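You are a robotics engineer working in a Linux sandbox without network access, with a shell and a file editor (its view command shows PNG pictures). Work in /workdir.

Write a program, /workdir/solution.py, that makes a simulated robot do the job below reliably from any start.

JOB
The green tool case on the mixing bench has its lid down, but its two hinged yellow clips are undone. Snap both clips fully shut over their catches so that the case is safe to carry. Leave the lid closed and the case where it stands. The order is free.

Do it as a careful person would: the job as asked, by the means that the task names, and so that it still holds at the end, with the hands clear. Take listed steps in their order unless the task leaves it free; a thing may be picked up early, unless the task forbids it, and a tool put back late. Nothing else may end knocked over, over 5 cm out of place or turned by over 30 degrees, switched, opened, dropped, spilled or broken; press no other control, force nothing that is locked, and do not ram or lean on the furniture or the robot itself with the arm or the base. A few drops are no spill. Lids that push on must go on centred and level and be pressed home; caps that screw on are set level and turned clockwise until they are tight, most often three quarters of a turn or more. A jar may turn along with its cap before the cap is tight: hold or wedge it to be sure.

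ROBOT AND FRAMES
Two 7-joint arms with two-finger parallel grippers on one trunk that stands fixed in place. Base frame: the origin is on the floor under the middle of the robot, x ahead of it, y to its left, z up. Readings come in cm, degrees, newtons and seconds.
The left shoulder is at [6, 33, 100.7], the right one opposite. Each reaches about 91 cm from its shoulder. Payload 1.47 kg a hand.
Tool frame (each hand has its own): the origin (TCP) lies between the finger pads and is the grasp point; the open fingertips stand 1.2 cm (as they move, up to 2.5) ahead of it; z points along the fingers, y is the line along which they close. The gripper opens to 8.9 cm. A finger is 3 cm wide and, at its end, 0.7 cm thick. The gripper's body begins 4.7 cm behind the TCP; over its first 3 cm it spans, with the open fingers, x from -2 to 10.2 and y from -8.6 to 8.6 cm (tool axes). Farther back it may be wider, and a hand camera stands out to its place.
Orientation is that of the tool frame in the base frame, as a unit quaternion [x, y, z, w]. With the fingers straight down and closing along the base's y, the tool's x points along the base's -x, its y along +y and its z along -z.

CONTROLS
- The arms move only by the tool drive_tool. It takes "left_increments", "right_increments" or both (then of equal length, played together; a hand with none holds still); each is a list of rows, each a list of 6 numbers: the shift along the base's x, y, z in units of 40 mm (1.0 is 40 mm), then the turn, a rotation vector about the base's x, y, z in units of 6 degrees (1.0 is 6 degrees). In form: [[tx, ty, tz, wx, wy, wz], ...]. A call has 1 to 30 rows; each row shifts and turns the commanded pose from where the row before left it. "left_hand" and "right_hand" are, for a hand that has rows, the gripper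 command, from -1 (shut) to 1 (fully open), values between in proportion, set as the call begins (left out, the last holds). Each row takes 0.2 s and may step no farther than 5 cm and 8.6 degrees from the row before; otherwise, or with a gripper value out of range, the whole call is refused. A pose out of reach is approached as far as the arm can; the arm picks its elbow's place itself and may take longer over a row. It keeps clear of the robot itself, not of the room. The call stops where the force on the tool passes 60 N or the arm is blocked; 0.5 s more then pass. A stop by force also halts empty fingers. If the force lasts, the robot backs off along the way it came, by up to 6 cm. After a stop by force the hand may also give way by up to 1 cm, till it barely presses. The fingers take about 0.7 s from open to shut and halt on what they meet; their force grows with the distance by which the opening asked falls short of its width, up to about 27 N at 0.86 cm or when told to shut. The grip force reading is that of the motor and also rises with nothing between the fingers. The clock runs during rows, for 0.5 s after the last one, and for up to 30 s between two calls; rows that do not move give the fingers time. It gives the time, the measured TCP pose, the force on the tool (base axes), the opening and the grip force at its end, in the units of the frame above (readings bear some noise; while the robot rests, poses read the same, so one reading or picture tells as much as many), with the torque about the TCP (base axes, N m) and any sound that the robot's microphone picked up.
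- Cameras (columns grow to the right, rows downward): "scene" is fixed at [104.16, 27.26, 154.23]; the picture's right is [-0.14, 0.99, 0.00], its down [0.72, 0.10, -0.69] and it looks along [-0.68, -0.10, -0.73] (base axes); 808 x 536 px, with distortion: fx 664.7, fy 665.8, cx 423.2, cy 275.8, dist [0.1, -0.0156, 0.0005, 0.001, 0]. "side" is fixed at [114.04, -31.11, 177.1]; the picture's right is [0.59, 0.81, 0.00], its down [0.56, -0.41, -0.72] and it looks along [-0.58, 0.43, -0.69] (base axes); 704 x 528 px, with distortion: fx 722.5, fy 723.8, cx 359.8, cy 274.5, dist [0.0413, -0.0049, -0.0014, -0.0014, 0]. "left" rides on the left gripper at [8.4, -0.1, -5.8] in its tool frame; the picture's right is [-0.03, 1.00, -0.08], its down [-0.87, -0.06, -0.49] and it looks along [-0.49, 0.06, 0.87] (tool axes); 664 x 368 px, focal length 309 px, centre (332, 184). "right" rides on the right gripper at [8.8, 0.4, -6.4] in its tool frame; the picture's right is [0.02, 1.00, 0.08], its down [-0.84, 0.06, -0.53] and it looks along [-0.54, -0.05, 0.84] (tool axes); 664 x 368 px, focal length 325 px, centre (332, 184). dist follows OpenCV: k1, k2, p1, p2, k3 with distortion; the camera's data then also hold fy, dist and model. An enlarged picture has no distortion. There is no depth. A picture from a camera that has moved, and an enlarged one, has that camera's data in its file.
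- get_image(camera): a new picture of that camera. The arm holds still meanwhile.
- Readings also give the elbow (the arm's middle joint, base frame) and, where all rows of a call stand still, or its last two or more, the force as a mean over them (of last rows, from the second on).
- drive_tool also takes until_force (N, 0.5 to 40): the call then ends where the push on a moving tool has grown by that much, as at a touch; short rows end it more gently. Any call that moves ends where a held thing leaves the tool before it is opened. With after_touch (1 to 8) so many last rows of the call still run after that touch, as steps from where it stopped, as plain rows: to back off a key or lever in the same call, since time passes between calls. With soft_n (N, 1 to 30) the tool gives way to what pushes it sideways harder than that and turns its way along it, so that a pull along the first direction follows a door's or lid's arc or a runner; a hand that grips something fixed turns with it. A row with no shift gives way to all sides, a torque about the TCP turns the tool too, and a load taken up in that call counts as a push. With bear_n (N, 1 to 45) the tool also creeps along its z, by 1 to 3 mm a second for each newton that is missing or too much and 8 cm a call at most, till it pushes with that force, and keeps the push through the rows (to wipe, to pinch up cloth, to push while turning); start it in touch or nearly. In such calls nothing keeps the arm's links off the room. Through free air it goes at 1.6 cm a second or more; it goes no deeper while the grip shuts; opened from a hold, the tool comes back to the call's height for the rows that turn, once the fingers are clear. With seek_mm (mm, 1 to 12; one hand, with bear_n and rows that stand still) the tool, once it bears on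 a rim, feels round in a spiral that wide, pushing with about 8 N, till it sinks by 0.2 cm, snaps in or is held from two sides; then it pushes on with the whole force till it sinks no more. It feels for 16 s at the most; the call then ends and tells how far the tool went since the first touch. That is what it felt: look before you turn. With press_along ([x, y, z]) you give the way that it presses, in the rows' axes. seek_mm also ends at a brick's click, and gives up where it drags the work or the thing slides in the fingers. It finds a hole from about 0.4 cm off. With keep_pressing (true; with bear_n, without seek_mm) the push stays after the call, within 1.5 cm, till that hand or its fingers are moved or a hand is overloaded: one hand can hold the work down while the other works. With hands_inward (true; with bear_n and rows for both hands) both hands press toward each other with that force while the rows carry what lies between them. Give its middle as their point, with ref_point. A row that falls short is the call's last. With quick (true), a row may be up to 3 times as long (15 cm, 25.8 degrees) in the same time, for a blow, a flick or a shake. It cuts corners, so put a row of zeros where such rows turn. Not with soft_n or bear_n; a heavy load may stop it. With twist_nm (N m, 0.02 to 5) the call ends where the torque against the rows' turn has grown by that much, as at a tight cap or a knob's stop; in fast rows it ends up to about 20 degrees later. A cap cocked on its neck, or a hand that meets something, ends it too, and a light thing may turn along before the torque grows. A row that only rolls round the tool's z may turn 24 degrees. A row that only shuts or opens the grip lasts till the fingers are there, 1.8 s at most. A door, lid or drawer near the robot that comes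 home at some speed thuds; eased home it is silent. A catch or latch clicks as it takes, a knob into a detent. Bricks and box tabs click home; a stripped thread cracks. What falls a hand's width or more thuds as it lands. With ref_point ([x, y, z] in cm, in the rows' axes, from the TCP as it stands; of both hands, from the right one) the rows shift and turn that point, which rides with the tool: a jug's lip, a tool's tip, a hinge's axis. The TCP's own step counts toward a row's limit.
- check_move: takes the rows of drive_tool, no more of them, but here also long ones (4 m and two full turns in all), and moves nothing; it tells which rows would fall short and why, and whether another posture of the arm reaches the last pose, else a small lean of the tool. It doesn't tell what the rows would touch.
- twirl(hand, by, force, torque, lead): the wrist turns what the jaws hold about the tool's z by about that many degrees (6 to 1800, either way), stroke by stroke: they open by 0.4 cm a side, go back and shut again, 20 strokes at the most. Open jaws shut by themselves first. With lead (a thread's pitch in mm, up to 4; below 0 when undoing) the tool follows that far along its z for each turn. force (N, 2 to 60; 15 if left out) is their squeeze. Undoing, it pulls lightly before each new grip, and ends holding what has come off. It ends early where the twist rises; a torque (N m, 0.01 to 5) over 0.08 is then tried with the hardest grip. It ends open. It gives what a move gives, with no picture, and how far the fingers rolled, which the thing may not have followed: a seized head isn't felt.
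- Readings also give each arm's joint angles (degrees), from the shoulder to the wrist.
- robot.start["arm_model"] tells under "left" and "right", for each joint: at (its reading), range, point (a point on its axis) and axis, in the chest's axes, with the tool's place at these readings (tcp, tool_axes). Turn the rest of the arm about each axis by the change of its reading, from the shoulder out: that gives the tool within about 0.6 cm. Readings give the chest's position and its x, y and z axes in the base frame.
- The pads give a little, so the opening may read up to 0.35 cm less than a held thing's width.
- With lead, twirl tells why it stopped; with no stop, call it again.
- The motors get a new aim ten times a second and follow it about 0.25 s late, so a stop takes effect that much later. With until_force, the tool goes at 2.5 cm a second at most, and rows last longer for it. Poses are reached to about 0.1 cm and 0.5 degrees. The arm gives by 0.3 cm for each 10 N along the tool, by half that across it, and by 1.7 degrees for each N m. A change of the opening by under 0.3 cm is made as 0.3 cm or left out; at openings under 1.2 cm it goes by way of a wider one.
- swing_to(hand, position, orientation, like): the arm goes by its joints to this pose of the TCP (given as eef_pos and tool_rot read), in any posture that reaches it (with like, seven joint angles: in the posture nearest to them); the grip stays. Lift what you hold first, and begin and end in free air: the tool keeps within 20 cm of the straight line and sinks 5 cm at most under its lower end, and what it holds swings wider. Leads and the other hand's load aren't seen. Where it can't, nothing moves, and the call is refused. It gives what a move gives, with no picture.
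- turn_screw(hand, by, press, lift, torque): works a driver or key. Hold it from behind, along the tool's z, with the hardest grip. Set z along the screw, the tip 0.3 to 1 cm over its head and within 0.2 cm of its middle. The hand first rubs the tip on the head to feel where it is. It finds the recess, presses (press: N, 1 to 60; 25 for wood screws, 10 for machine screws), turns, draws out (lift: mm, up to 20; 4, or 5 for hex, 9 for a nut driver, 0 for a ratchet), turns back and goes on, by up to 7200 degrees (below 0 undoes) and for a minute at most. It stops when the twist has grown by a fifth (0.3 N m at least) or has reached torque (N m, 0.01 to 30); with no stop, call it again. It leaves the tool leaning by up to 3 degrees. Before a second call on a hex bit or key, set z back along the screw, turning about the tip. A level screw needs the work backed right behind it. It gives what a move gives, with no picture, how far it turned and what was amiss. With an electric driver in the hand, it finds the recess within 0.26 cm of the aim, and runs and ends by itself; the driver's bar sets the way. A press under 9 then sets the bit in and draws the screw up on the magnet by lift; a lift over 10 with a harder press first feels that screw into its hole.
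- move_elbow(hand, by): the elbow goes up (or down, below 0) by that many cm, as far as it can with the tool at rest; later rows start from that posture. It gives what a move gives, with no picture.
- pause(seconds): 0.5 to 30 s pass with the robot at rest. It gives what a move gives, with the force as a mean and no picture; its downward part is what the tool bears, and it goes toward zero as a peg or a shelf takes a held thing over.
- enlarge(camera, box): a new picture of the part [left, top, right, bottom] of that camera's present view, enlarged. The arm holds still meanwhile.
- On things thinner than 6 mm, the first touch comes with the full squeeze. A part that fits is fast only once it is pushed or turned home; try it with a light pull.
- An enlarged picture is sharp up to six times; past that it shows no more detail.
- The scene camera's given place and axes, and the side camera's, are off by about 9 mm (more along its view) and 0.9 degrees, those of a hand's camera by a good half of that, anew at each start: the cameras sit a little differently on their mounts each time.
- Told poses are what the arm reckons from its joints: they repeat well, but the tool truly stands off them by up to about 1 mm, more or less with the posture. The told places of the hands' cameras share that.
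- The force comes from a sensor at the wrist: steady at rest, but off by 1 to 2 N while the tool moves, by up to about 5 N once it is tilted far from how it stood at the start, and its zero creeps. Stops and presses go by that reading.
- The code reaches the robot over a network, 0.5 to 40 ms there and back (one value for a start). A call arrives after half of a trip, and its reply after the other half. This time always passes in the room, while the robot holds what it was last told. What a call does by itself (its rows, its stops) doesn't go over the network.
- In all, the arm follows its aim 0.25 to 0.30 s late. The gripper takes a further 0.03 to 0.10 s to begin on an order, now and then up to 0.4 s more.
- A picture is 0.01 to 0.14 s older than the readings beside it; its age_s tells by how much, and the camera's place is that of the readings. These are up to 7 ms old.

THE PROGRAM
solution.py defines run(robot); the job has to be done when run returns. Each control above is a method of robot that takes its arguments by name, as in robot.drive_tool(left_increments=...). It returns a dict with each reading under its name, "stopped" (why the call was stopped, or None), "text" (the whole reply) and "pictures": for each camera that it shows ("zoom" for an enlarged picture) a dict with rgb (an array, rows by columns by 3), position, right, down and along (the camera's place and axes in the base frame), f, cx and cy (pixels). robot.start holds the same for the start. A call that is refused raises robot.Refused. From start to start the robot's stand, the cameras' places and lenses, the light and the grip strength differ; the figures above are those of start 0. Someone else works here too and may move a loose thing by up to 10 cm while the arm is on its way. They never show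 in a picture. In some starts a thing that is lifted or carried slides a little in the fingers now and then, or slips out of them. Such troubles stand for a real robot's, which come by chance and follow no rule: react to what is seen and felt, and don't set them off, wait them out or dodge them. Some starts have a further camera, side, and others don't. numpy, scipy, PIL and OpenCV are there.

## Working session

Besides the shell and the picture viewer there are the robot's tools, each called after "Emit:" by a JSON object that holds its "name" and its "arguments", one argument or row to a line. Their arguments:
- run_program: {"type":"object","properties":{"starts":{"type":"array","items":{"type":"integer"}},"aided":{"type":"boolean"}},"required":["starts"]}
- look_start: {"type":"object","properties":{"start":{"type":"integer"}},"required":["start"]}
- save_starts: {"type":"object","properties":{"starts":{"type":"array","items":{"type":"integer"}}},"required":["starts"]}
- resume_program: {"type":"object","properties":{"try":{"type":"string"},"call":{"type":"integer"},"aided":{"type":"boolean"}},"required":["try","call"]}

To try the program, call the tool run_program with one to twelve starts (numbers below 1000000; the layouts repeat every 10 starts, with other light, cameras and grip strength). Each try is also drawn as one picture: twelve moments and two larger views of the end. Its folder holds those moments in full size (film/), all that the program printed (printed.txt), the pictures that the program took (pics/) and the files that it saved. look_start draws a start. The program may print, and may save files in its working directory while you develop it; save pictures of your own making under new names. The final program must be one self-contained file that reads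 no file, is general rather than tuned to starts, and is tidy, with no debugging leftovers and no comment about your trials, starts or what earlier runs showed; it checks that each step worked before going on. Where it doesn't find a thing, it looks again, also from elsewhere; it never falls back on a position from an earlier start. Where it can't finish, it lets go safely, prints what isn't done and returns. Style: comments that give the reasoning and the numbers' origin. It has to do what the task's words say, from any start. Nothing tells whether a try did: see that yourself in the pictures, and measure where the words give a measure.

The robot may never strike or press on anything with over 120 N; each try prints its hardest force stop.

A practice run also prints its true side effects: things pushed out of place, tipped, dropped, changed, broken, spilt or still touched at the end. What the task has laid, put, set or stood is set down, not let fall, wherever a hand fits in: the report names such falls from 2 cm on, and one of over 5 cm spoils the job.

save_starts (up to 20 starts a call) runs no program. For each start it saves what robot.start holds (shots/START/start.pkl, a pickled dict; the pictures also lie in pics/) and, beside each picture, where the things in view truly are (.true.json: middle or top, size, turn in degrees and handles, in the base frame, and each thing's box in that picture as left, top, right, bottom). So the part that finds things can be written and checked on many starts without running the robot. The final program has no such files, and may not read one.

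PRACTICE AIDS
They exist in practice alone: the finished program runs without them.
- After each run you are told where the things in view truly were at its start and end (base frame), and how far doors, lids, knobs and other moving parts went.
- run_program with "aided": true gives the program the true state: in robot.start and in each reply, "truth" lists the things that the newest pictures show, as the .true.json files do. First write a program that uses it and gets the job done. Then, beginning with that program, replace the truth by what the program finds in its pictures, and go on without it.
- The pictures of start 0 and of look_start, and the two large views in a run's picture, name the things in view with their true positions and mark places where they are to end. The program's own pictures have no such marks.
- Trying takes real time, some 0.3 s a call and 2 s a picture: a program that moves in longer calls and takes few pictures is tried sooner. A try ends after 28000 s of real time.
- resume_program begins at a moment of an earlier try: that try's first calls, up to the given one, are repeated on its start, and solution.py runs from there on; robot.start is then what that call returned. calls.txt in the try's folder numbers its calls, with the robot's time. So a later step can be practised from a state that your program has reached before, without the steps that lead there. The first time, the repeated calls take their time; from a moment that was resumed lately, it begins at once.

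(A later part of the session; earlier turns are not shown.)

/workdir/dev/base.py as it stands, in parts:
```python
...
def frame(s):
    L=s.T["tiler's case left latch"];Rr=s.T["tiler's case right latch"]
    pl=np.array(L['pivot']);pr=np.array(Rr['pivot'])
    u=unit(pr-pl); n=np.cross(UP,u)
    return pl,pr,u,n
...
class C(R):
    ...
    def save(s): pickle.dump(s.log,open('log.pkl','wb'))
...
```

Emit:
{"name": "run_program", "arguments": {
  "starts": [4],
  "aided": true
}}

```text
start 4: the program ran to its end; ended at 55 s after 45 calls; force stops 1, the hardest at 60 N; side effects: none; picture: runs/008_start4/film.png
truly, at the start (base frame, cm): tiler's case left latch middle [51.3, 4.8, 91.7], turned to 80.0 degrees (shut 0.0, open 80.0); tiler's case right latch middle [58.1, -14.5, 91.7], turned to 80.0 degrees (shut 0.0, open 80.0); mixing scale tare button middle [45.8, 32.6, 88.5], slid to -0.0 (shut 0.0, open 0.2); mixing scale middle [53.5, 39.4, 87.5], turned -81.0 degrees; tiler's case lid middle [68.0, -0.2, 96.1], turned to -0.0 degrees (shut 0.0, open 105.0); tiler's case middle [68.2, -0.1, 90.0], turned -71.0 degrees
truly, at the end (base frame, cm): tiler's case left latch middle [55.1, 6.1, 93.2], turned to 6.8 degrees (shut 0.0, open 80.0); tiler's case right latch middle [62.0, -13.1, 92.0], turned to 72.8 degrees (shut 0.0, open 80.0); tiler's case middle [70.9, 2.0, 90.0], turned -66.0 degrees; tiler's case lid middle [70.7, 2.0, 96.1], turned to -0.0 degrees (shut 0.0, open 105.0); mixing scale tare button middle [45.8, 32.6, 88.5], slid to -0.0 (shut 0.0, open 0.2); mixing scale middle [53.5, 39.4, 87.5], turned -81.0 degrees; paint pot middle [96.9, -8.7, 92.1], turned 45.0 degrees; orange sponge middle [97.5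, -19.9, 88.6]
truly, parts that move: tiler's case left latch turns from 0 (shut) to 80 (open) degrees: 80 at the start, 6.6 to 80 on the way, 6.8 at the end; tiler's case right latch turns from 0 (shut) to 80 (open) degrees: 80 at the start, 6.7 to 80 on the way, 72.8 at the end; mixing scale tare button slides from 0 (shut) to 2 (open) mm: -0 at the start, -0 to -0 on the way, -0 at the end; tiler's case lid turns from 0 (shut) to 105 (open) degrees: -0 at the start, -0 to -0 on the way, -0 at the end
4.05 5.24] w 5.0 0.1 | 6.7 [0.  0.2] 0.3  ft hand): the arm was blocked (hand on s
up F [ 0. -0. -0.] Mz -8 A [-0.61  0.12 10.51] B [ 1.27  4.04 12.96] w 5.04 0.0 | 6.8 [0.  0.2] 0.3  
touch F [-0. -0.  0.] Mz 3 A [-4.7   1.31  0.94] B [-0.14  0.45  4.45] w 4.91 0.1 | 6.7 [0. 0.] 0.3  
bear F [-2. -1. 10.] Mz -1 A [-4.84  1.4   0.43] B [-0.34  0.55  4.02] w 5.08 4.2 | 8.2 [0. 0.] 0.3  
bear F [-6. -1. 25.] Mz -5 A [-4.87  1.4   0.18] B [-0.49  0.58  3.91] w 5.28 9.7 | 10.2 [0. 0.] 0.3  
bear F [-0.  1.  1.] Mz -11 A [-9.15  1.76 -2.57] B [-4.68  0.57  0.95] w 4.96 0.0 | 72.8 [3.9 0.3] 4.5  
bear F [-0. -0.  0.] Mz 0 A [-9.32  1.64 -3.87] B [-4.84  0.46 -0.36] w 4.96 0.0 | 72.8 [3.9 0.3] 4.5  
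tw0 F [-1.  3.  6.] Mz -14 A [-9.59  1.79 -4.71] B [-5.08  0.75 -1.19] w 5.0 0.6 | 72.8 [3.9 0.3] 4.5  
tw1 F [-0.  2.  4.] Mz -6 A [-9.85  1.63 -6.03] B [-5.3   0.71 -2.52] w 5.12 0.7 | 72.8 [3.9 0.3] 4.5  
tw2 F [ 3.  5. 13.] Mz -29 A [-9.95  1.69 -6.64] B [-5.37  0.93 -3.14] w 5.12 0.0 | 72.8 [3.9 0.3] 4.5  
tw3 F [ 9. -1. 21.] Mz 13 A [-9.52  1.03 -6.17] B [-5.04  0.49 -2.51] w 1.08 25.0 | 72.8 [3.9 0.3] 4.5  
tw4 F [ 8.  0. 38.] Mz -7 A [-9.58  0.95 -6.25] B [-5.14  0.62 -2.5 ] w 1.08 24.7 | 72.8 [3.9 0.3] 4.5  
tw5 F [ 4. -1. 45.] Mz -9 A [-9.62  0.88 -6.26] B [-5.19  0.72 -2.49] w 1.08 24.9 | 72.8 [3.9 0.3] 4.5  
tw6 F [-0. -1. 48.] Mz -15 A [-9.66  0.85 -6.26] B [-5.22  0.82 -2.5 ] w 1.08 25.2 | 72.8 [3.9 0.3] 4.5  
tw7 F [-4. -1. 50.] Mz -9 A [-9.74  0.74 -6.26] B [-5.27  0.91 -2.54] w 1.08 25.0 | 72.8 [3.9 0.3] 4.5  
tw8 F [-8.  1. 52.] Mz -30 A [-9.76  0.66 -6.27] B [-5.29  0.99 -2.56] w 1.08 25.1 | 72.8 [3.9 0.3] 4.5  
tw9 F [-8.  1. 52.] Mz -32 A [-9.76  0.67 -6.27] B [-5.29  1.   -2.56] w 1.08 25.5 | 72.8 [3.9 0.3] 4.5  
tw10 F [-7.  3. 52.] Mz -20 A [-9.76  0.63 -6.27] B [-5.29  1.   -2.57] w 1.08 25.2 | 72.8 [3.9 0.3] 4.5  
tw11 F [-8.  3. 52.] Mz -20 A [-9.76  0.63 -6.27] B [-5.29  1.   -2.57] w 1.08 25.1 | 72.8 [3.9 0.3] 4.5  
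tw12 F [-7.  3. 52.] Mz -23 A [-9.76  0.63 -6.27] B [-5.29  1.   -2.57] w 1.08 25.4 | 72.8 [3.9 0.3] 4.5  
tw13 F [-8.  3. 52.] Mz -21 A [-9.76  0.63 -6.27] B [-5.29  1.   -2.57] w 1.08 24.9 | 72.8 [3.9 0.3] 4.5  
touch STOP stopped in row 2 (right hand): the force on the tool passed its limit at 60 N (the readings are from after the stop); the commanded pose is now the measured one
up F [-8. -2. 25.] Mz -18 A [-10.32   1.05  -6.69] B [-5.78  1.23 -3.06] w 3.92 0.0 | 72.8 [3.9 0.3] 4.5  ght hand): the force on the tool passed
```

```bash
cd /workdir; d=$(ls -d runs/*_start4 | tail -1); head -22 $d/printed.txt
```

```text
touch F [-0. -1.  0.] Mz -5 A [-0.93  0.05  3.23] B [1.25 4.06 5.24] w 4.91 0.0 | 6.7 [0. 0.] -0.1  ft hand): the force on the tool changed 
bear F [-3. -1. 11.] Mz -6 A [-0.94  0.07  3.08] B [1.23 4.03 5.18] w 5.04 3.5 | 6.7 [0. 0.] -0.1  
bear F [-4. -1. 23.] Mz -7 A [-0.84  0.19  2.92] B [1.28 4.11 5.15] w 5.19 7.4 | 6.7 [0. 0.] -0.1  
bear F [-5. -1. 34.] Mz -5 A [-0.78  0.26  2.71] B [1.28 4.14 5.07] w 5.4 12.0 | 6.7 [0. 0.] -0.1  
bear F [-6. -1. 41.] Mz -12 A [-0.73  0.35  2.59] B [1.3  4.19 5.03] w 5.52 15.6 | 6.7 [0. 0.] -0.1  
tw0 F [-1. -1.  3.] Mz -3 A [-0.53  0.15  2.75] B [1.32 4.05 5.24] w 5.0 0.1 | 6.7 [0.  0.2] 0.3  ft hand): the arm was blocked (hand on s
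up F [ 0. -0. -0.] Mz -8 A [-0.61  0.12 10.51] B [ 1.27  4.04 12.96] w 5.04 0.0 | 6.8 [0.  0.2] 0.3  
touch F [-0. -0.  0.] Mz 3 A [-4.7   1.31  0.94] B [-0.14  0.45  4.45] w 4.91 0.1 | 6.7 [0. 0.] 0.3  
bear F [-2. -1. 10.] Mz -1 A [-4.84  1.4   0.43] B [-0.34  0.55  4.02] w 5.08 4.2 | 8.2 [0. 0.] 0.3  
bear F [-6. -1. 25.] Mz -5 A [-4.87  1.4   0.18] B [-0.49  0.58  3.91] w 5.28 9.7 | 10.2 [0. 0.] 0.3  
bear F [-0.  1.  1.] Mz -11 A [-9.15  1.76 -2.57] B [-4.68  0.57  0.95] w 4.96 0.0 | 72.8 [3.9 0.3] 4.5  
bear F [-0. -0.  0.] Mz 0 A [-9.32  1.64 -3.87] B [-4.84  0.46 -0.36] w 4.96 0.0 | 72.8 [3.9 0.3] 4.5  
tw0 F [-1.  3.  6.] Mz -14 A [-9.59  1.79 -4.71] B [-5.08  0.75 -1.19] w 5.0 0.6 | 72.8 [3.9 0.3] 4.5  
tw1 F [-0.  2.  4.] Mz -6 A [-9.85  1.63 -6.03] B [-5.3   0.71 -2.52] w 5.12 0.7 | 72.8 [3.9 0.3] 4.5  
tw2 F [ 3.  5. 13.] Mz -29 A [-9.95  1.69 -6.64] B [-5.37  0.93 -3.14] w 5.12 0.0 | 72.8 [3.9 0.3] 4.5  
tw3 F [ 9. -1. 21.] Mz 13 A [-9.52  1.03 -6.17] B [-5.04  0.49 -2.51] w 1.08 25.0 | 72.8 [3.9 0.3] 4.5  
tw4 F [ 8.  0. 38.] Mz -7 A [-9.58  0.95 -6.25] B [-5.14  0.62 -2.5 ] w 1.08 24.7 | 72.8 [3.9 0.3] 4.5  
tw5 F [ 4. -1. 45.] Mz -9 A [-9.62  0.88 -6.26] B [-5.19  0.72 -2.49] w 1.08 24.9 | 72.8 [3.9 0.3] 4.5  
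tw6 F [-0. -1. 48.] Mz -15 A [-9.66  0.85 -6.26] B [-5.22  0.82 -2.5 ] w 1.08 25.2 | 72.8 [3.9 0.3] 4.5  
tw7 F [-4. -1. 50.] Mz -9 A [-9.74  0.74 -6.26] B [-5.27  0.91 -2.54] w 1.08 25.0 | 72.8 [3.9 0.3] 4.5  
tw8 F [-8.  1. 52.] Mz -30 A [-9.76  0.66 -6.27] B [-5.29  0.99 -2.56] w 1.08 25.1 | 72.8 [3.9 0.3] 4.5  
tw9 F [-8.  1. 52.] Mz -32 A [-9.76  0.67 -6.27] B [-5.29  1.   -2.56] w 1.08 25.5 | 72.8 [3.9 0.3] 4.5  
```

```bash
cd /workdir; python3 - <<'E'
import pickle
log=pickle.load(open('runs/008_start4/log.pkl','rb'))
for i,(tag,o,T) in enumerate(log[:27]):
    ex={k:v for k,v in o.items() if not k.startswith(('left_','right_','chest','clock','left joints','stop'))}
    print(i,tag,o['clock'],o['stopped'] or '',ex,o['right_joint angles'] if i>20 else '')
E
```

```text
0  0.0  {'arm_model': {'left': {'at': [60.9, -26.72, -22.36, 114.79, -9.84, 90.23, -139.28], 'range': [[-175.0, 175.0], [-116.0, 118.0], [-175.0, 175.0], [-3.0, 181.0], [-175.0, 175.0], [-95.0, 178.0], [-175.0, 175.0]], 'point': [[6.0, 33.0, 0.0], [6.0, 33.0, 0.0], [-0.41, 44.51, 26.17], [3.45, 41.69, 28.35], [30.26, 20.38, 36.09], [30.26, 20.38, 36.09], [36.02, 15.43, 26.39]], 'axis': [[0.0, 0.0, -1.0], [0.8738, 0.4864, 0.0], [0.2187, -0.3929, -0.8932], [0.6428, 0.7467, -0.171], [-0.7582, 0.652, -0.003], [0.652, 0.7582, -0.0002], [0.0009, -0.0005, 1.0]], 'slides': [False, False, False, False, False, False, False], 'tcp': [36.0, 15.44, 11.41], 'tool_axes': [[-1.0, -0.0005, 0.0009], [-0.0005, 1.0, 0.0005], [-0.0009, 0.0005, -1.0]]}, 'right': {'at': [64.18, -28.53, -24.17, 108.75, -11.46, 97.56, -138.77], 'range': [[-175.0, 175.0], [-116.0, 118.0], [-175.0, 175.0], [-3.0, 181.0], [-175.0, 175.0], [-95.0, 178.0], [-175.0, 175.0]], 'point': [[6.0, -33.0, 0.0], [6.0, -33.0, 0.0], [-0.1, -45.6, 25.74],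 [3.67, -42.74, 28.03], [29.5, -22.2, 40.02], [29.5, -22.2, 40.02], [35.22, -17.22, 30.31]], 'axis': [[0.0, 0.0, 1.0], [-0.9002, 0.4356, 0.0], [-0.208, -0.4299, 0.8786], [-0.6645, 0.7212, 0.1956], [0.7465, 0.6525, 0.1302], [-0.658, 0.7531, -0.0014], [-0.0001, -0.002, -1.0]], 'slides': [False, False, False, False, False, False, False], 'tcp': [35.22, -17.25, 15.33], 'tool_axes': [[-1.0, 0.0014, 0.0001], [0.0014, 1.0, -0.002], [-0.0001, -0.002, -1.0]]}}} 
1  2.0  {} 
2  3.3  {} 
3  4.7  {} 
4  6.0  {} 
5  7.1  {} 
6  8.3  {} 
7  10.4  {} 
8  11.3  {} 
9 touch 13.0 stopped in row 6 (left hand): the force on the tool changed by as much as was asked; the commanded pose now lies on the row's line, as far along as the tool got {} 
10 touch 13.9  {} 
11 touch 14.9  {} 
12 touch 16.3  {} 
13 touch 17.2  {} 
14 touch 18.7 stopped in row 2 (left hand): the arm was blocked (hand on something outside); the commanded pose is now the measured one {} 
15 touch 19.8  {} 
16 touch 21.9  {} 
17  24.1  {"right joints allow a turn about the tool's z of": [360.0, -40.0]} 
18  25.4  {"right joints allow a turn about the tool's z of": [360.0, -50.0]} 
19  27.4  {"right joints allow a turn about the tool's z of": [350.0, -50.0]} 
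20  28.7  {"right joints allow a turn about the tool's z of": [350.0, -40.0]} 
21  29.9  {"right joints allow a turn about the tool's z of": [350.0, -40.0]} [105.0, -21.7, -84.9, 131.3, -49.5, 25.1, -144.3]
22  31.0  {"right joints allow a turn about the tool's z of": [360.0, -40.0]} [89.6, -30.8, -63.5, 130.2, -48.4, 39.2, -145.9]
23  33.1  {'right hand out of reach, approached as far as the arm can': 'row 8 (row 8: joint 7 at its end (1 is at the shoulder); short by 0.2 cm and 5.0 degrees)', "right joints allow a turn about the tool's z of": [350.0, 0.0]} [116.1, -65.2, -66.8, 126.8, -88.5, 72.2, -175.6]
24  34.1  {"right joints allow a turn about the tool's z of": [350.0, 0.0]} [115.9, -66.8, -72.8, 130.8, -94.6, 68.4, -171.9]
25 touch 36.0  {"right joints allow a turn about the tool's z of": [360.0, 0.0]} [115.8, -67.0, -75.5, 132.1, -97.1, 66.6, -170.5]
26 touch 36.9  {"right joints allow a turn about the tool's z of": [360.0, 0.0]} [115.3, -66.8, -76.1, 133.2, -98.9, 65.7, -169.1]
```

```bash
cd /workdir; cat > dev/util.py <<'E'
import pickle,json,glob,numpy as np,cv2
from PIL import Image
UP=np.array([0,0,1.])
def truth(s):
    T={}
    for k in (s%10,s%10+10):
        for f in glob.glob(f'/workdir/shots/{k}/pics/*.true.json'):
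            for t in json.load(open(f))['things']: T[t['name']]=t
    pl=np.array(T["tiler's case left latch"]['pivot']);pr=np.array(T["tiler's case right latch"]['pivot'])
    u=(pr-pl)/np.linalg.norm(pr-pl); n=np.cross(UP,u)
    return (pl+pr)/2,n,u
def start(s): return pickle.load(open(f'/workdir/shots/{s}/start.pkl','rb'))
def loadpic(p):
    d=json.load(open(p[:-4]+'.json')); d={k:(np.array(v) if isinstance(v,list) else v) for k,v in d.items()}; d['rgb']=np.array(Image.open(p).convert('RGB')); return d
def proj(c,P):
    q=(P-c['position'])@np.array([c['right'],c['down'],c['along']]).T
    x,y=q[...,0]/q[...,2],q[...,1]/q[...,2]
    k1,k2,p1,p2,k3=c.get('dist',np.zeros(5)); r=x*x+y*y; g=1+k1*r+k2*r*r
    return np.stack([c['cx']+c['f']*(x*g+2*p1*x*y+p2*(r+2*x*x)),c['cy']+c.get('fy',c['f'])*(y*g+p1*(r+2*y*y)+2*p2*x*y)],-1)
E
cat > dev/rect.py <<'E'
from util import *
out=[]
for s,cam in((9,'right'),(4,'side')):
  row=[]
  for h in (5.3,.5):
    c=start(s)['pictures'][cam]; o,n,u=truth(s); k=20
    U,N=np.meshgrid(np.arange(-20,20,1/k),np.arange(-6,27,1/k))
    p=proj(c,o+U[...,None]*u+N[...,None]*n+h*UP).astype('f4')-.5
    im=cv2.remap(c['rgb'],p[...,0],p[...,1],cv2.INTER_CUBIC)
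    for a in range(-20,20):
        for b in range(-6,27): cv2.circle(im,((a+20)*k,(b+6)*k),2 if a%5==0 and b%5==0 else 0,(255,0,0),-1)
    row.append(im)
  out.append(np.hstack(row))
Image.fromarray(np.vstack(out)).save('rect.png')
E
cd dev; python3 rect.py
```

```text
(no output)
```

View /workdir/dev/rect.png

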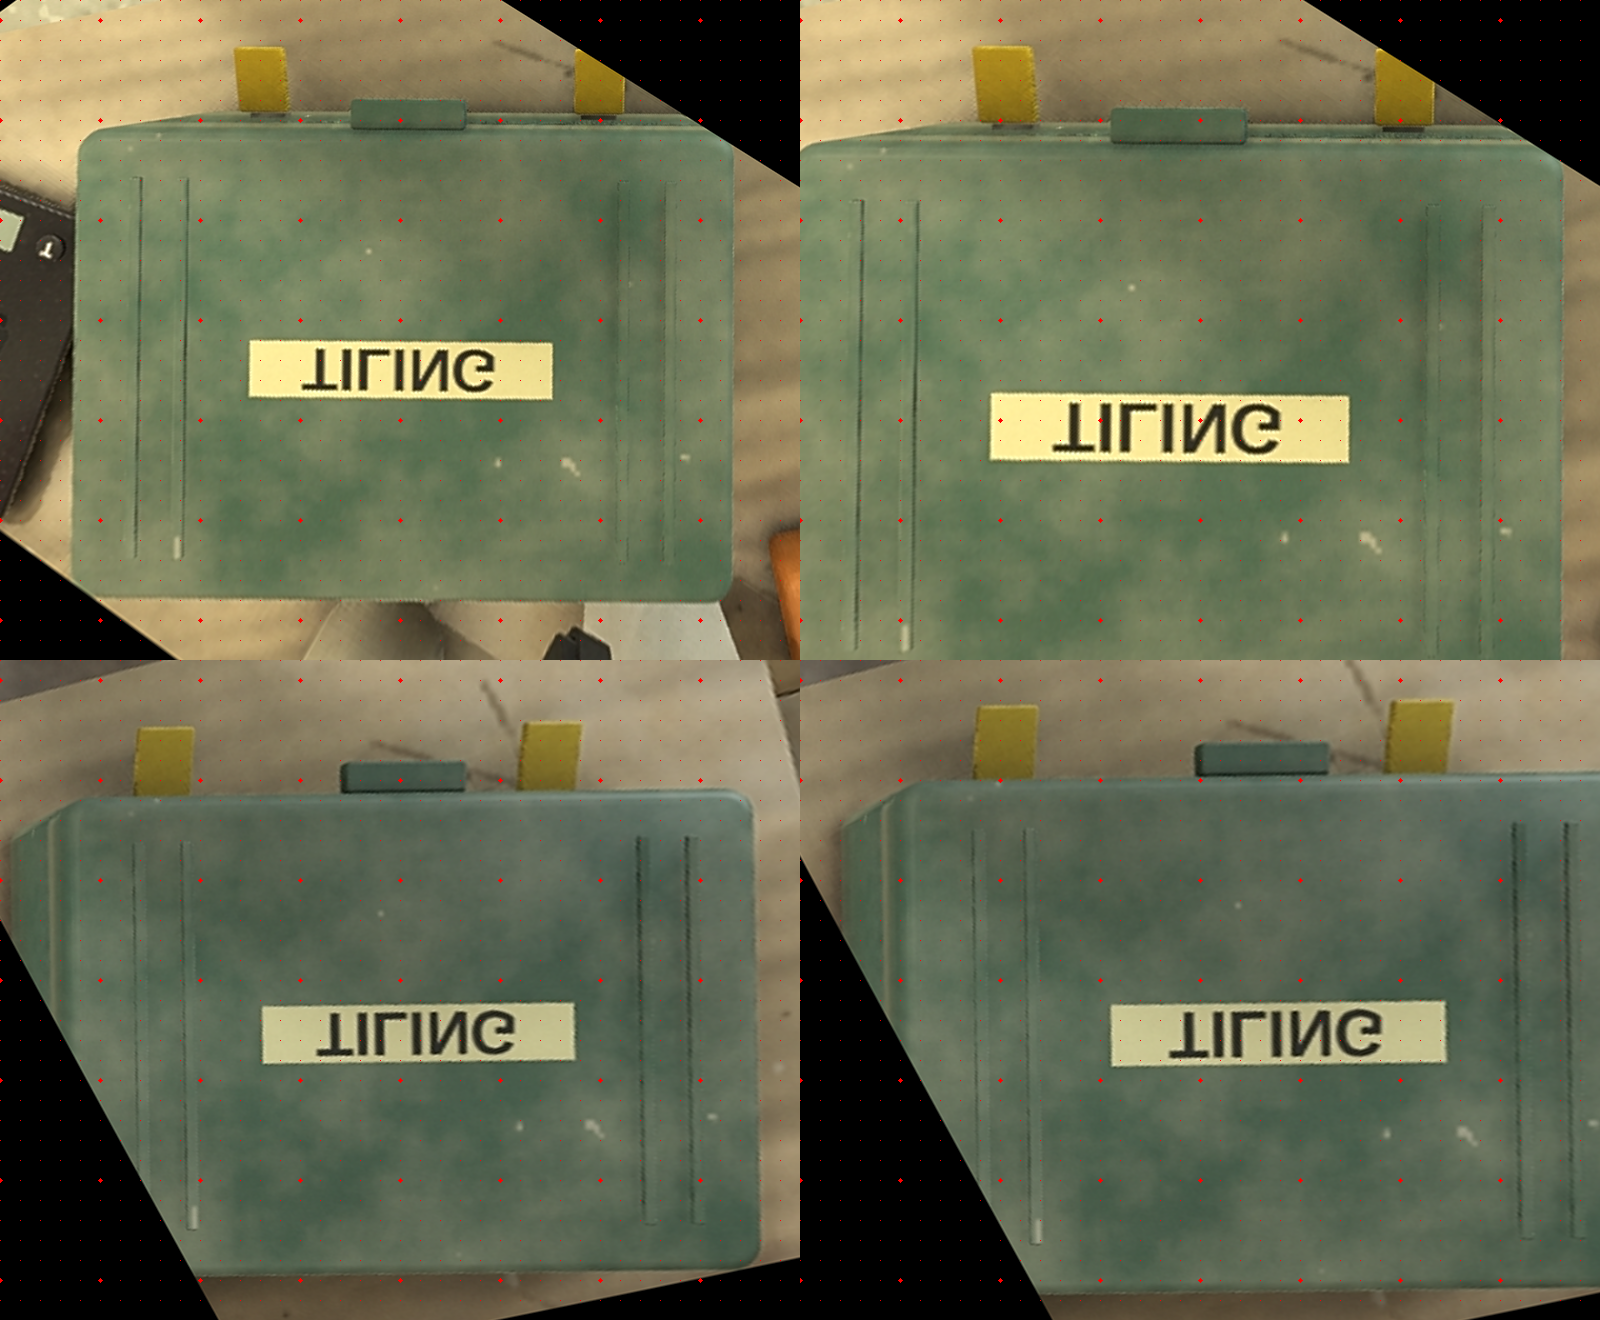

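Emit:
{"name": "save_starts", "arguments": {
  "starts": [20,21,22,23,24,25,26,27,28,29,30,31,32,33,34,35,36,37,38,39]
}}

```text
shots/20: start.pkl, pics/000_scene.true.json, pics/000_right.true.json, pics/000_left.true.json, pics/000_side.true.json
shots/21: start.pkl, pics/000_scene.true.json, pics/000_right.true.json, pics/000_left.true.json, pics/000_side.true.json
shots/22: start.pkl, pics/000_scene.true.json, pics/000_right.true.json, pics/000_left.true.json, pics/000_side.true.json
shots/23: start.pkl, pics/000_scene.true.json, pics/000_right.true.json, pics/000_left.true.json, pics/000_side.true.json
shots/24: start.pkl, pics/000_scene.true.json, pics/000_right.true.json, pics/000_left.true.json, pics/000_side.true.json
shots/25: start.pkl, pics/000_scene.true.json, pics/000_right.true.json, pics/000_left.true.json, pics/000_side.true.json
shots/26: start.pkl, pics/000_scene.true.json, pics/000_right.true.json, pics/000_left.true.json, pics/000_side.true.json
shots/27: start.pkl, pics/000_scene.true.json, pics/000_right.true.json, pics/000_left.true.json, pics/000_side.true.json
shots/28: start.pkl, pics/000_scene.true.json, pics/000_right.true.json, pics/000_left.true.json, pics/000_side.true.json
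shots/29: start.pkl, pics/000_scene.true.json, pics/000_right.true.json, pics/000_left.true.json, pics/000_side.true.json
shots/30: start.pkl, pics/000_scene.true.json, pics/000_right.true.json, pics/000_left.true.json, pics/000_side.true.json
shots/31: start.pkl, pics/000_scene.true.json, pics/000_right.true.json, pics/000_left.true.json, pics/000_side.true.json
shots/32: start.pkl, pics/000_scene.true.json, pics/000_right.true.json, pics/000_left.true.json, pics/000_side.true.json
shots/33: start.pkl, pics/000_scene.true.json, pics/000_right.true.json, pics/000_left.true.json, pics/000_side.true.json
shots/34: start.pkl, pics/000_scene.true.json, pics/000_right.true.json, pics/000_left.true.json, pics/000_side.true.json
shots/35: start.pkl, pics/000_scene.true.json, pics/000_right.true.json, pics/000_left.true.json, pics/000_side.true.json
shots/36: start.pkl, pics/000_scene.true.json, pics/000_right.true.json, pics/000_left.true.json, pics/000_side.true.json
shots/37: start.pkl, pics/000_scene.true.json, pics/000_right.true.json, pics/000_left.true.json, pics/000_side.true.json
shots/38: start.pkl, pics/000_scene.true.json, pics/000_right.true.json, pics/000_left.true.json, pics/000_side.true.json
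shots/39: start.pkl, pics/000_scene.true.json, pics/000_right.true.json, pics/000_left.true.json, pics/000_side.true.json
```

```bash
cd /workdir/dev; cat > p1_head.py <<'E'
"""Snap both clips of the green tool case shut.

Each clip is hinged at its lower end and hangs out nearly level. Shut fingers reach
under it, raise it and press it over its catch. The case slides under a much smaller
push than a catch takes, so the other hand backs the lid's rear edge meanwhile. Where
only one arm reaches, one of its fingers pins the lid while the wrist twists the other
finger into the clip. A clip counts as shut once it has clicked and is seen upright.

Units: cm, degrees, newtons. The case's own frame has its origin in the plane of the
lid's top, above the middle between the clips' hinges; x points from the clips to the
rear, y along the hinges and z up.
"""
from collections import namedtuple
from itertools import product

import cv2
import numpy as np
from scipy.spatial.transform import Rotation

UP = np.array([0.0, 0.0, 1.0])
LEVEL = np.array([1.0, 1.0, 0.0])
HANDS = ("left", "right")
CLIPS = ("left", "right")

# The case's nominal shape in its own frame. Its place, height and scale are found anew
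# from the pictures and by touch.
FRONT, REAR, HALF_WIDTH, HEIGHT, ROUNDING = 0.6, 24.6, 17.0, 10.1, 1.1
LABEL_X, LABEL_HALF_DEPTH, LABEL_HALF_WIDTH = 12.6, 1.45, 7.7
CLIP_Y = {"left": 10.2, "right": -10.2}
HINGE_Z, CLIP_LENGTH, CLIP_HALF_WIDTH, CLIP_HALF_THICKNESS = -5.3, 3.8, 1.5, 0.2


def unit(v):
    return v / np.linalg.norm(v, axis=-1, keepdims=True)

E
cat > p2_vision.py <<'E'

# ------------------------------------------------------------------ seeing the case

class Case(namedtuple("Case", "x y top yaw scale left right")):
    """Where the case stands, and how far each clip leans out from upright."""

    @property
    def axes(self):
        return Rotation.from_euler("z", self.yaw, degrees=True)

    @property
    def inward(self):
        return self.axes.apply([1.0, 0.0, 0.0])

    def at(self, x, y, z):
        return np.array(self[:3]) + self.scale * self.axes.apply([x, y, z])

    def near_clip(self, clip, out, up):
        """The point so far out from and above the middle of that clip's hinge."""
        return self.at(-out, CLIP_Y[clip], HINGE_Z + up)


def edge_samples():
    """Points along the edges of the box, the label and the upright clips.

    Each has its part, its place on the axis of the edge's rounding, the way out across
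    the edge, the way along it and the rounding's radius.
    """
    x, y, z = np.eye(3)
    samples = []
    half_depth, thin = (REAR - FRONT) / 2, CLIP_HALF_THICKNESS
    middle, label = (FRONT + half_depth) * x - ROUNDING * z, LABEL_X * x
    for s in (1, -1):
        samples += [("box", middle + s * (half_depth - ROUNDING) * x + t * y, s * x, y, ROUNDING)
                    for t in (-15, -13, -7.5, -5.5, -3.5, 3.5, 5.5, 7.5, 13, 15)]  # between the fittings
        samples += [("box", middle + s * (HALF_WIDTH - ROUNDING) * y + t * x, s * y, x, ROUNDING)
                    for t in np.linspace(-10, 10, 7)]
        samples += [("label", label + s * LABEL_HALF_DEPTH * x + t * y, s * x, y, 0)
                    for t in (-7, -5.5, 5.5, 7)]  # beside the lettering
        samples += [("label", label + s * LABEL_HALF_WIDTH * y + t * x, s * y, x, 0)
                    for t in (-0.6, 0.6)]
    for clip in CLIPS:
        hinge = CLIP_Y[clip] * y + HINGE_Z * z
        samples += [(clip, hinge + s * (CLIP_HALF_WIDTH - thin) * y + t * z, s * y, z, thin)
                    for s in (1, -1) for t in (1.0, 2.0, 3.0)]
        samples += [(clip, hinge + (CLIP_LENGTH - thin) * z + t * y, z, y, thin)
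                    for t in (-0.9, -0.3, 0.3, 0.9)]
    return [np.array(column) for column in zip(*samples)]


PART, EDGE_POINT, EDGE_OUT, EDGE_ALONG, EDGE_RADIUS = edge_samples()
CHANNEL = np.select([PART == "box", PART == "label"], [0, 1], 2)
# How far to either side of an edge one can probe and still be on and just off the part.
WIDEST_PROBE = np.where(PART == "box", 4.0, 1.4)


def placed_edges(fits):
    """The edge samples in the base frame, for many guesses (rows like a Case) at once."""
    lean = np.radians(fits[:, 5:6] * (PART == "left") + fits[:, 6:7] * (PART == "right"))
    yaw = np.radians(fits[:, 3:4])
    cos_lean, sin_lean, cos_yaw, sin_yaw = np.cos(lean), np.sin(lean), np.cos(yaw), np.sin(yaw)

    def turned(v):
        x = v[:, 0] * cos_lean - v[:, 2] * sin_lean
        z = v[:, 0] * sin_lean + v[:, 2] * cos_lean
        return np.stack([x * cos_yaw - v[:, 1] * sin_yaw, x * sin_yaw + v[:, 1] * cos_yaw, z], -1)

    local = turned(EDGE_POINT - HINGE_Z * UP) + HINGE_Z * UP
    return fits[:, None, :3] + fits[:, None, 4:5] * local, turned(EDGE_OUT), turned(EDGE_ALONG)


class View:
    """A picture, prepared for judging guesses at the case."""

    def __init__(self, picture):
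        self.eye = np.array(picture["position"])
        self.axes = np.array([picture[k] for k in ("right", "down", "along")])
        self.focal = np.array([picture["f"], picture.get("fy", picture["f"])])
        self.centre = np.array([picture["cx"], picture["cy"]]) - 0.5
        self.k1, self.k2 = picture.get("dist", (0, 0))[:2]  # the other terms move under a pixel
        # Steps in log colour depend on neither exposure nor colour cast; the offset keeps
        # the grain of dark pixels down. Channels: greener, brighter, yellower, each in units
        # of about half the step that box, label and clip show against what is around them.
        rgb = cv2.GaussianBlur(np.asarray(picture["rgb"], np.float32), (0, 0), 0.8)
        r, g, b = np.log(rgb + 10).transpose(2, 0, 1)
        self.colour = np.stack([(g - r) / 0.12, r / 0.4, ((r + g) / 2 - b) / 0.35], -1)

    def sample(self, points):
        """Each edge sample's own channel at these points; NaN outside the picture."""
        q = (points - self.eye) @ self.axes.T
        xy = q[..., :2] / np.maximum(q[..., 2:], 1e-3)
        r2 = np.minimum((xy ** 2).sum(-1, keepdims=True), 3)
        pixel = np.rint(self.centre + self.focal * xy * (1 + self.k1 * r2 + self.k2 * r2 ** 2))
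        inside = np.clip(pixel, 0, np.array(self.colour.shape[1::-1]) - 1).astype(int)
        seen = (pixel == inside).all(-1) & (q[..., 2] > 3)
        return np.where(seen, self.colour[inside[..., 1], inside[..., 0], CHANNEL], np.nan)

    def support(self, edges, probe):
        """For each sample, near 1 where the expected colour step lies within the probe's reach."""
        points, out, along = edges
        # A rounded edge shows where the line of sight grazes it.
        graze = unit(np.cross(along, points - self.eye))
        points = points + graze * (EDGE_RADIUS * np.sign((graze * out).sum(-1)))[..., None]
        reach = out * np.minimum(probe, WIDEST_PROBE)[:, None]
        return np.tanh(np.nan_to_num(self.sample(points - reach) - self.sample(points + reach)))


def score(views, fits, probe):
    """About how many edge samples the pictures bear out, for each guess."""
    totals = []
    for batch in np.array_split(fits, 1 + len(fits) // 2000):
        edges = placed_edges(batch)
        totals.append(sum(view.support(edges, probe).sum(1) for view in views))
    return np.concatenate(totals)


def best_fit(views, guesses, top_known):
    """Improve guesses by random steps, keeping fewer of them while the probe narrows.

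    A picture can't tell a larger case from a nearer one, so the height is free until
    the lid has been touched, and the scale from then on.
    """
    rng = np.random.default_rng(0)
    spread = np.array([0.5, 0.5, 0 if top_known else 0.5, 2.0, 0.015 if top_known else 0, 0, 0])
    fits = guesses
    for probe, keep, trials, rounds in ((3.0, 240, 5, 3), (1.6, 120, 10, 5), (0.8, 20, 30, 6),
                                        (0.4, 4, 80, 6), (0.2, 1, 150, 10)):
        fits = fits[np.argsort(-score(views, fits, probe))[:keep]]
        for _ in range(rounds):
            shape = (len(fits), trials)
            steps = rng.normal(size=(*shape, 7)) * spread * probe * rng.random((*shape, 1))
            # Mostly small changes of the clips' lean, now and then a leap.
            steps[..., 5:] = rng.normal(size=(*shape, 2)) * 60 * rng.random((*shape, 2)) ** 6
            steps[:, 0] = 0
            tried = fits[:, None] + steps
            tried[..., 4:] = np.clip(tried[..., 4:], [0.9, -2, -2], [1.1, 100, 100])
            scores = score(views, tried.reshape(-1, 7), probe).reshape(shape)
            fits = tried[np.arange(len(fits)), scores.argmax(1)]
    return Case(*fits[0])


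def guesses_anywhere(count=40000):
    """Any place within the arms' reach, any heading, on a bench of any working height."""
    low, high = [5, -95, 88, -180, 1, 60, 60], [100, 95, 104, 180, 1, 90, 90]
    return np.random.default_rng(1).uniform(low, high, (count, 7))


def guesses_near(case, count=8000):
    """Around the last sighting, out to beyond the 10 cm by which someone may move a thing."""
    rng = np.random.default_rng(2)
    steps = rng.uniform(-1, 1, (count, 7)) * [16, 16, 0, 35, 0, 0, 0]
    return np.array(case) + steps * np.sqrt(np.linspace(0, 1, count))[:, None]


def evidence(view, case, *parts, probe=0.5):
    return view.support(placed_edges(np.array([case])), probe)[0, np.isin(PART, parts)].sum()

E
cat p1_head.py p2_vision.py > vis.py; cat > tvis.py <<'E'
import sys,time
from util import *
from vis import *
from multiprocessing import Pool
def f(s):
    st=start(s); o,n,u=truth(s); t=time.time()
    V=[View(st['pictures'][c]) for c in ('scene','left','right')]
    c=best_fit(V,guesses_anywhere(),False)
    d=np.array(c[:3])-o-5.3*UP
    return '%d d %5.1f %5.1f %5.1f yaw %6.1f ang %3.0f %3.0f'%(s,d@n,d@u,d[2],(c.yaw-np.degrees(np.arctan2(n[1],n[0]))+180)%360-180,c.left,c.right)+' '+' | '.join('%.0f %.0f %.0f'%tuple(evidence(v,c,*p,probe=1) for p in (['box'],['label'],CLIPS)) for v in V)+' t %.1f'%(time.time()-t)+' J %s %s'%([int(st['left_joint angles'][i]) for i in (0,6)],[int(st['right_joint angles'][i]) for i in (0,6)])+(' side' if 'side' in st['pictures'] else '')
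if __name__=='__main__':
    for r in Pool(2).imap(f,range(int(sys.argv[1]),int(sys.argv[2]))): print(r)
E
OMP_NUM_THREADS=1 python3 tvis.py 0 40
```

```text
0 d  -0.7   0.2  -0.2 yaw   -0.9 ang  82  72 22 12 19 | 7 6 10 | 2 0 0 t 3.0 J [-61, 148] [147, -98] side
1 d  -0.3   0.7   0.5 yaw    0.1 ang  81  86 19 11 19 | -2 1 18 | 1 6 19 t 3.0 J [68, -136] [62, -140] side
2 d  -0.5   0.2   0.2 yaw    0.3 ang  79  72 22 12 20 | 0 0 0 | 16 7 3 t 2.8 J [44, -125] [-63, 140] side
3 d  -2.3   0.6  -5.5 yaw   -0.8 ang  78  58 9 0 11 | 10 2 -0 | 13 2 0 t 2.9 J [44, -142] [67, -136] side
4 d  -0.5   2.2   2.0 yaw   -1.6 ang  69  48 25 11 19 | -2 0 -2 | 2 0 -1 t 2.9 J [60, -139] [64, -138] side
5 d   0.3   0.3  -0.2 yaw   -0.2 ang  80  71 27 12 20 | 2 0 10 | 0 0 -0 t 2.9 J [100, -140] [41, -144] side
6 d  -0.7  -0.2   0.1 yaw    0.3 ang  70  71 20 12 20 | 17 2 20 | 1 0 20 t 3.0 J [45, -131] [80, -134] side
7 d   0.0   1.2  -1.9 yaw   -0.2 ang  88  78 13 12 20 | 5 3 17 | 1 0 -1 t 3.1 J [39, -141] [-61, 158] side
8 d  -0.6  -0.1   0.5 yaw    0.3 ang  77  73 16 6 17 | 9 5 20 | 5 0 10 t 3.4 J [48, -142] [61, -145] side
9 d  -1.0   0.1  -0.4 yaw    0.6 ang  70  73 17 12 20 | 3 0 6 | 21 4 8 t 3.6 J [41, -134] [-54, 152] side
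10 d  -1.5  -0.3  -0.4 yaw    0.3 ang  62  61 22 12 20 | 1 0 6 | 4 0 12 t 3.4 J [56, -149] [18, -143] side
11 d  -0.1  -0.8  -0.7 yaw   -0.1 ang  98  93 17 11 20 | -3 0 18 | 3 4 4 t 3.5 J [51, -141] [67, -137] side
12 d   1.3   0.0   0.2 yaw    0.7 ang  83  62 18 10 19 | 0 0 0 | 4 7 5 t 3.5 J [46, -126] [-57, 144] side
13 d   0.4   0.1  -2.5 yaw   -0.3 ang  70  38 12 0 19 | 8 0 18 | -1 0 4 t 3.4 J [43, -142] [85, -139] side
14 d   0.6  -0.0  -0.1 yaw    0.2 ang  85  84 15 11 16 | 1 1 19 | 5 -0 19 t 3.6 J [38, -142] [61, -140] side
15 d  -0.4   0.3   0.4 yaw   -0.3 ang  80  43 15 4 16 | 0 0 7 | 0 0 1 t 3.2 J [65, -136] [40, -144] side
16 d  -0.2   0.2  -0.0 yaw    1.0 ang  63  69 14 3 15 | 3 0 20 | 7 0 13 t 3.3 J [36, -142] [61, -146] side
17 d   0.4   0.4   0.5 yaw    0.7 ang  88  94 15 11 18 | 8 7 11 | 0 1 19 t 3.7 J [32, -133] [62, -147] side
18 d   0.2   0.6  -0.7 yaw    0.9 ang  75  71 15 -1 18 | -1 0 20 | 13 8 20 t 3.2 J [48, -140] [66, -135] side
19 d  -0.1  -0.1  -0.8 yaw    0.8 ang  78  79 11 5 13 | 8 6 10 | 9 6 19 t 3.6 J [47, -125] [-61, 138] side
20 d   0.7   0.7  -1.1 yaw    0.4 ang  86  87 12 12 19 | 7 0 4 | 2 5 19 t 3.3 J [75, -136] [9, -147] side
21 d   0.1   6.9  -8.1 yaw    1.2 ang 100   2 9 -1 15 | 9 1 1 | 9 1 0 t 3.6 J [69, -136] [60, -139] side
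22 d   1.5  -0.5  -0.6 yaw    0.0 ang  69  76 27 12 19 | 0 0 0 | 6 7 6 t 3.3 J [45, -123] [-82, 106] side
23 d  -0.7  -1.3  -1.0 yaw   -0.5 ang  62  61 20 12 15 | 0 0 0 | 2 0 18 t 3.4 J [-58, 144] [78, -140] side
24 d  -0.6   1.1   0.3 yaw   -0.5 ang  89  75 15 12 16 | 2 6 1 | 1 3 20 t 3.4 J [44, -141] [88, -133] side
25 d   9.0   7.8  -0.6 yaw   92.5 ang  76  -2 10 3 10 | 2 2 -0 | 15 -1 8 t 3.4 J [92, -135] [38, -144] side
26 d  -0.2  -0.5  -1.0 yaw    0.4 ang  79  77 19 12 20 | 6 0 20 | 1 0 2 t 3.5 J [25, -139] [-67, 148] side
27 d  -1.5   1.4  -0.9 yaw    0.5 ang  61  65 16 12 20 | 7 0 10 | -1 -1 -3 t 3.4 J [45, -140] [75, -138] side
28 d  -1.0  -0.0  -0.4 yaw    0.1 ang  79  73 17 12 20 | 6 0 17 | 9 -0 20 t 3.4 J [35, -134] [67, -136] side
29 d  -1.2   0.1  -0.6 yaw   -0.4 ang  82  86 8 3 19 | 1 0 1 | 19 -2 8 t 3.3 J [42, -132] [-59, 140] side
30 d  -1.5  -0.2   0.3 yaw    1.1 ang  70  75 19 11 20 | 12 8 5 | 2 0 8 t 3.5 J [-81, 143] [28, -139] side
31 d  -0.8  -0.3  -0.7 yaw    2.1 ang  62  71 14 11 17 | 8 1 20 | 6 8 20 t 3.5 J [52, -142] [63, -139] side
32 d  -1.6  -0.8  -1.6 yaw   -0.5 ang  68  80 27 12 20 | 0 0 0 | 11 2 1 t 3.4 J [31, -138] [-59, 148] side
33 d  -1.2  -0.2  -4.0 yaw    7.2 ang 100  -2 7 3 11 | 8 0 6 | 3 0 10 t 3.5 J [39, -143] [86, -133] side
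34 d   0.2   0.0  -0.9 yaw    0.3 ang  82  71 21 11 20 | 2 0 3 | 4 0 10 t 3.4 J [68, -136] [88, -135] side
35 d  -1.4   0.4   0.1 yaw   -0.5 ang  78  76 9 12 20 | 1 0 3 | 4 0 5 t 3.5 J [74, -134] [40, -145] side
36 d   0.8  -1.2  -0.2 yaw   -1.9 ang  94  85 19 11 19 | 0 0 0 | 1 0 14 t 3.4 J [-41, 151] [67, -136] side
37 d  -1.0  -0.5   0.1 yaw   -0.4 ang  67  65 20 11 20 | 7 2 10 | 8 0 20 t 3.5 J [42, -133] [79, -136] side
38 d   0.5   0.6   0.5 yaw   -0.3 ang  85  86 15 5 17 | -1 4 20 | 2 -0 20 t 3.4 J [37, -141] [67, -135] side
39 d   0.0   0.0   0.0 yaw    0.1 ang  82  82 24 11 20 | -1 0 10 | 15 12 20 t 3.2 J [39, -130] [-57, 145] side
```

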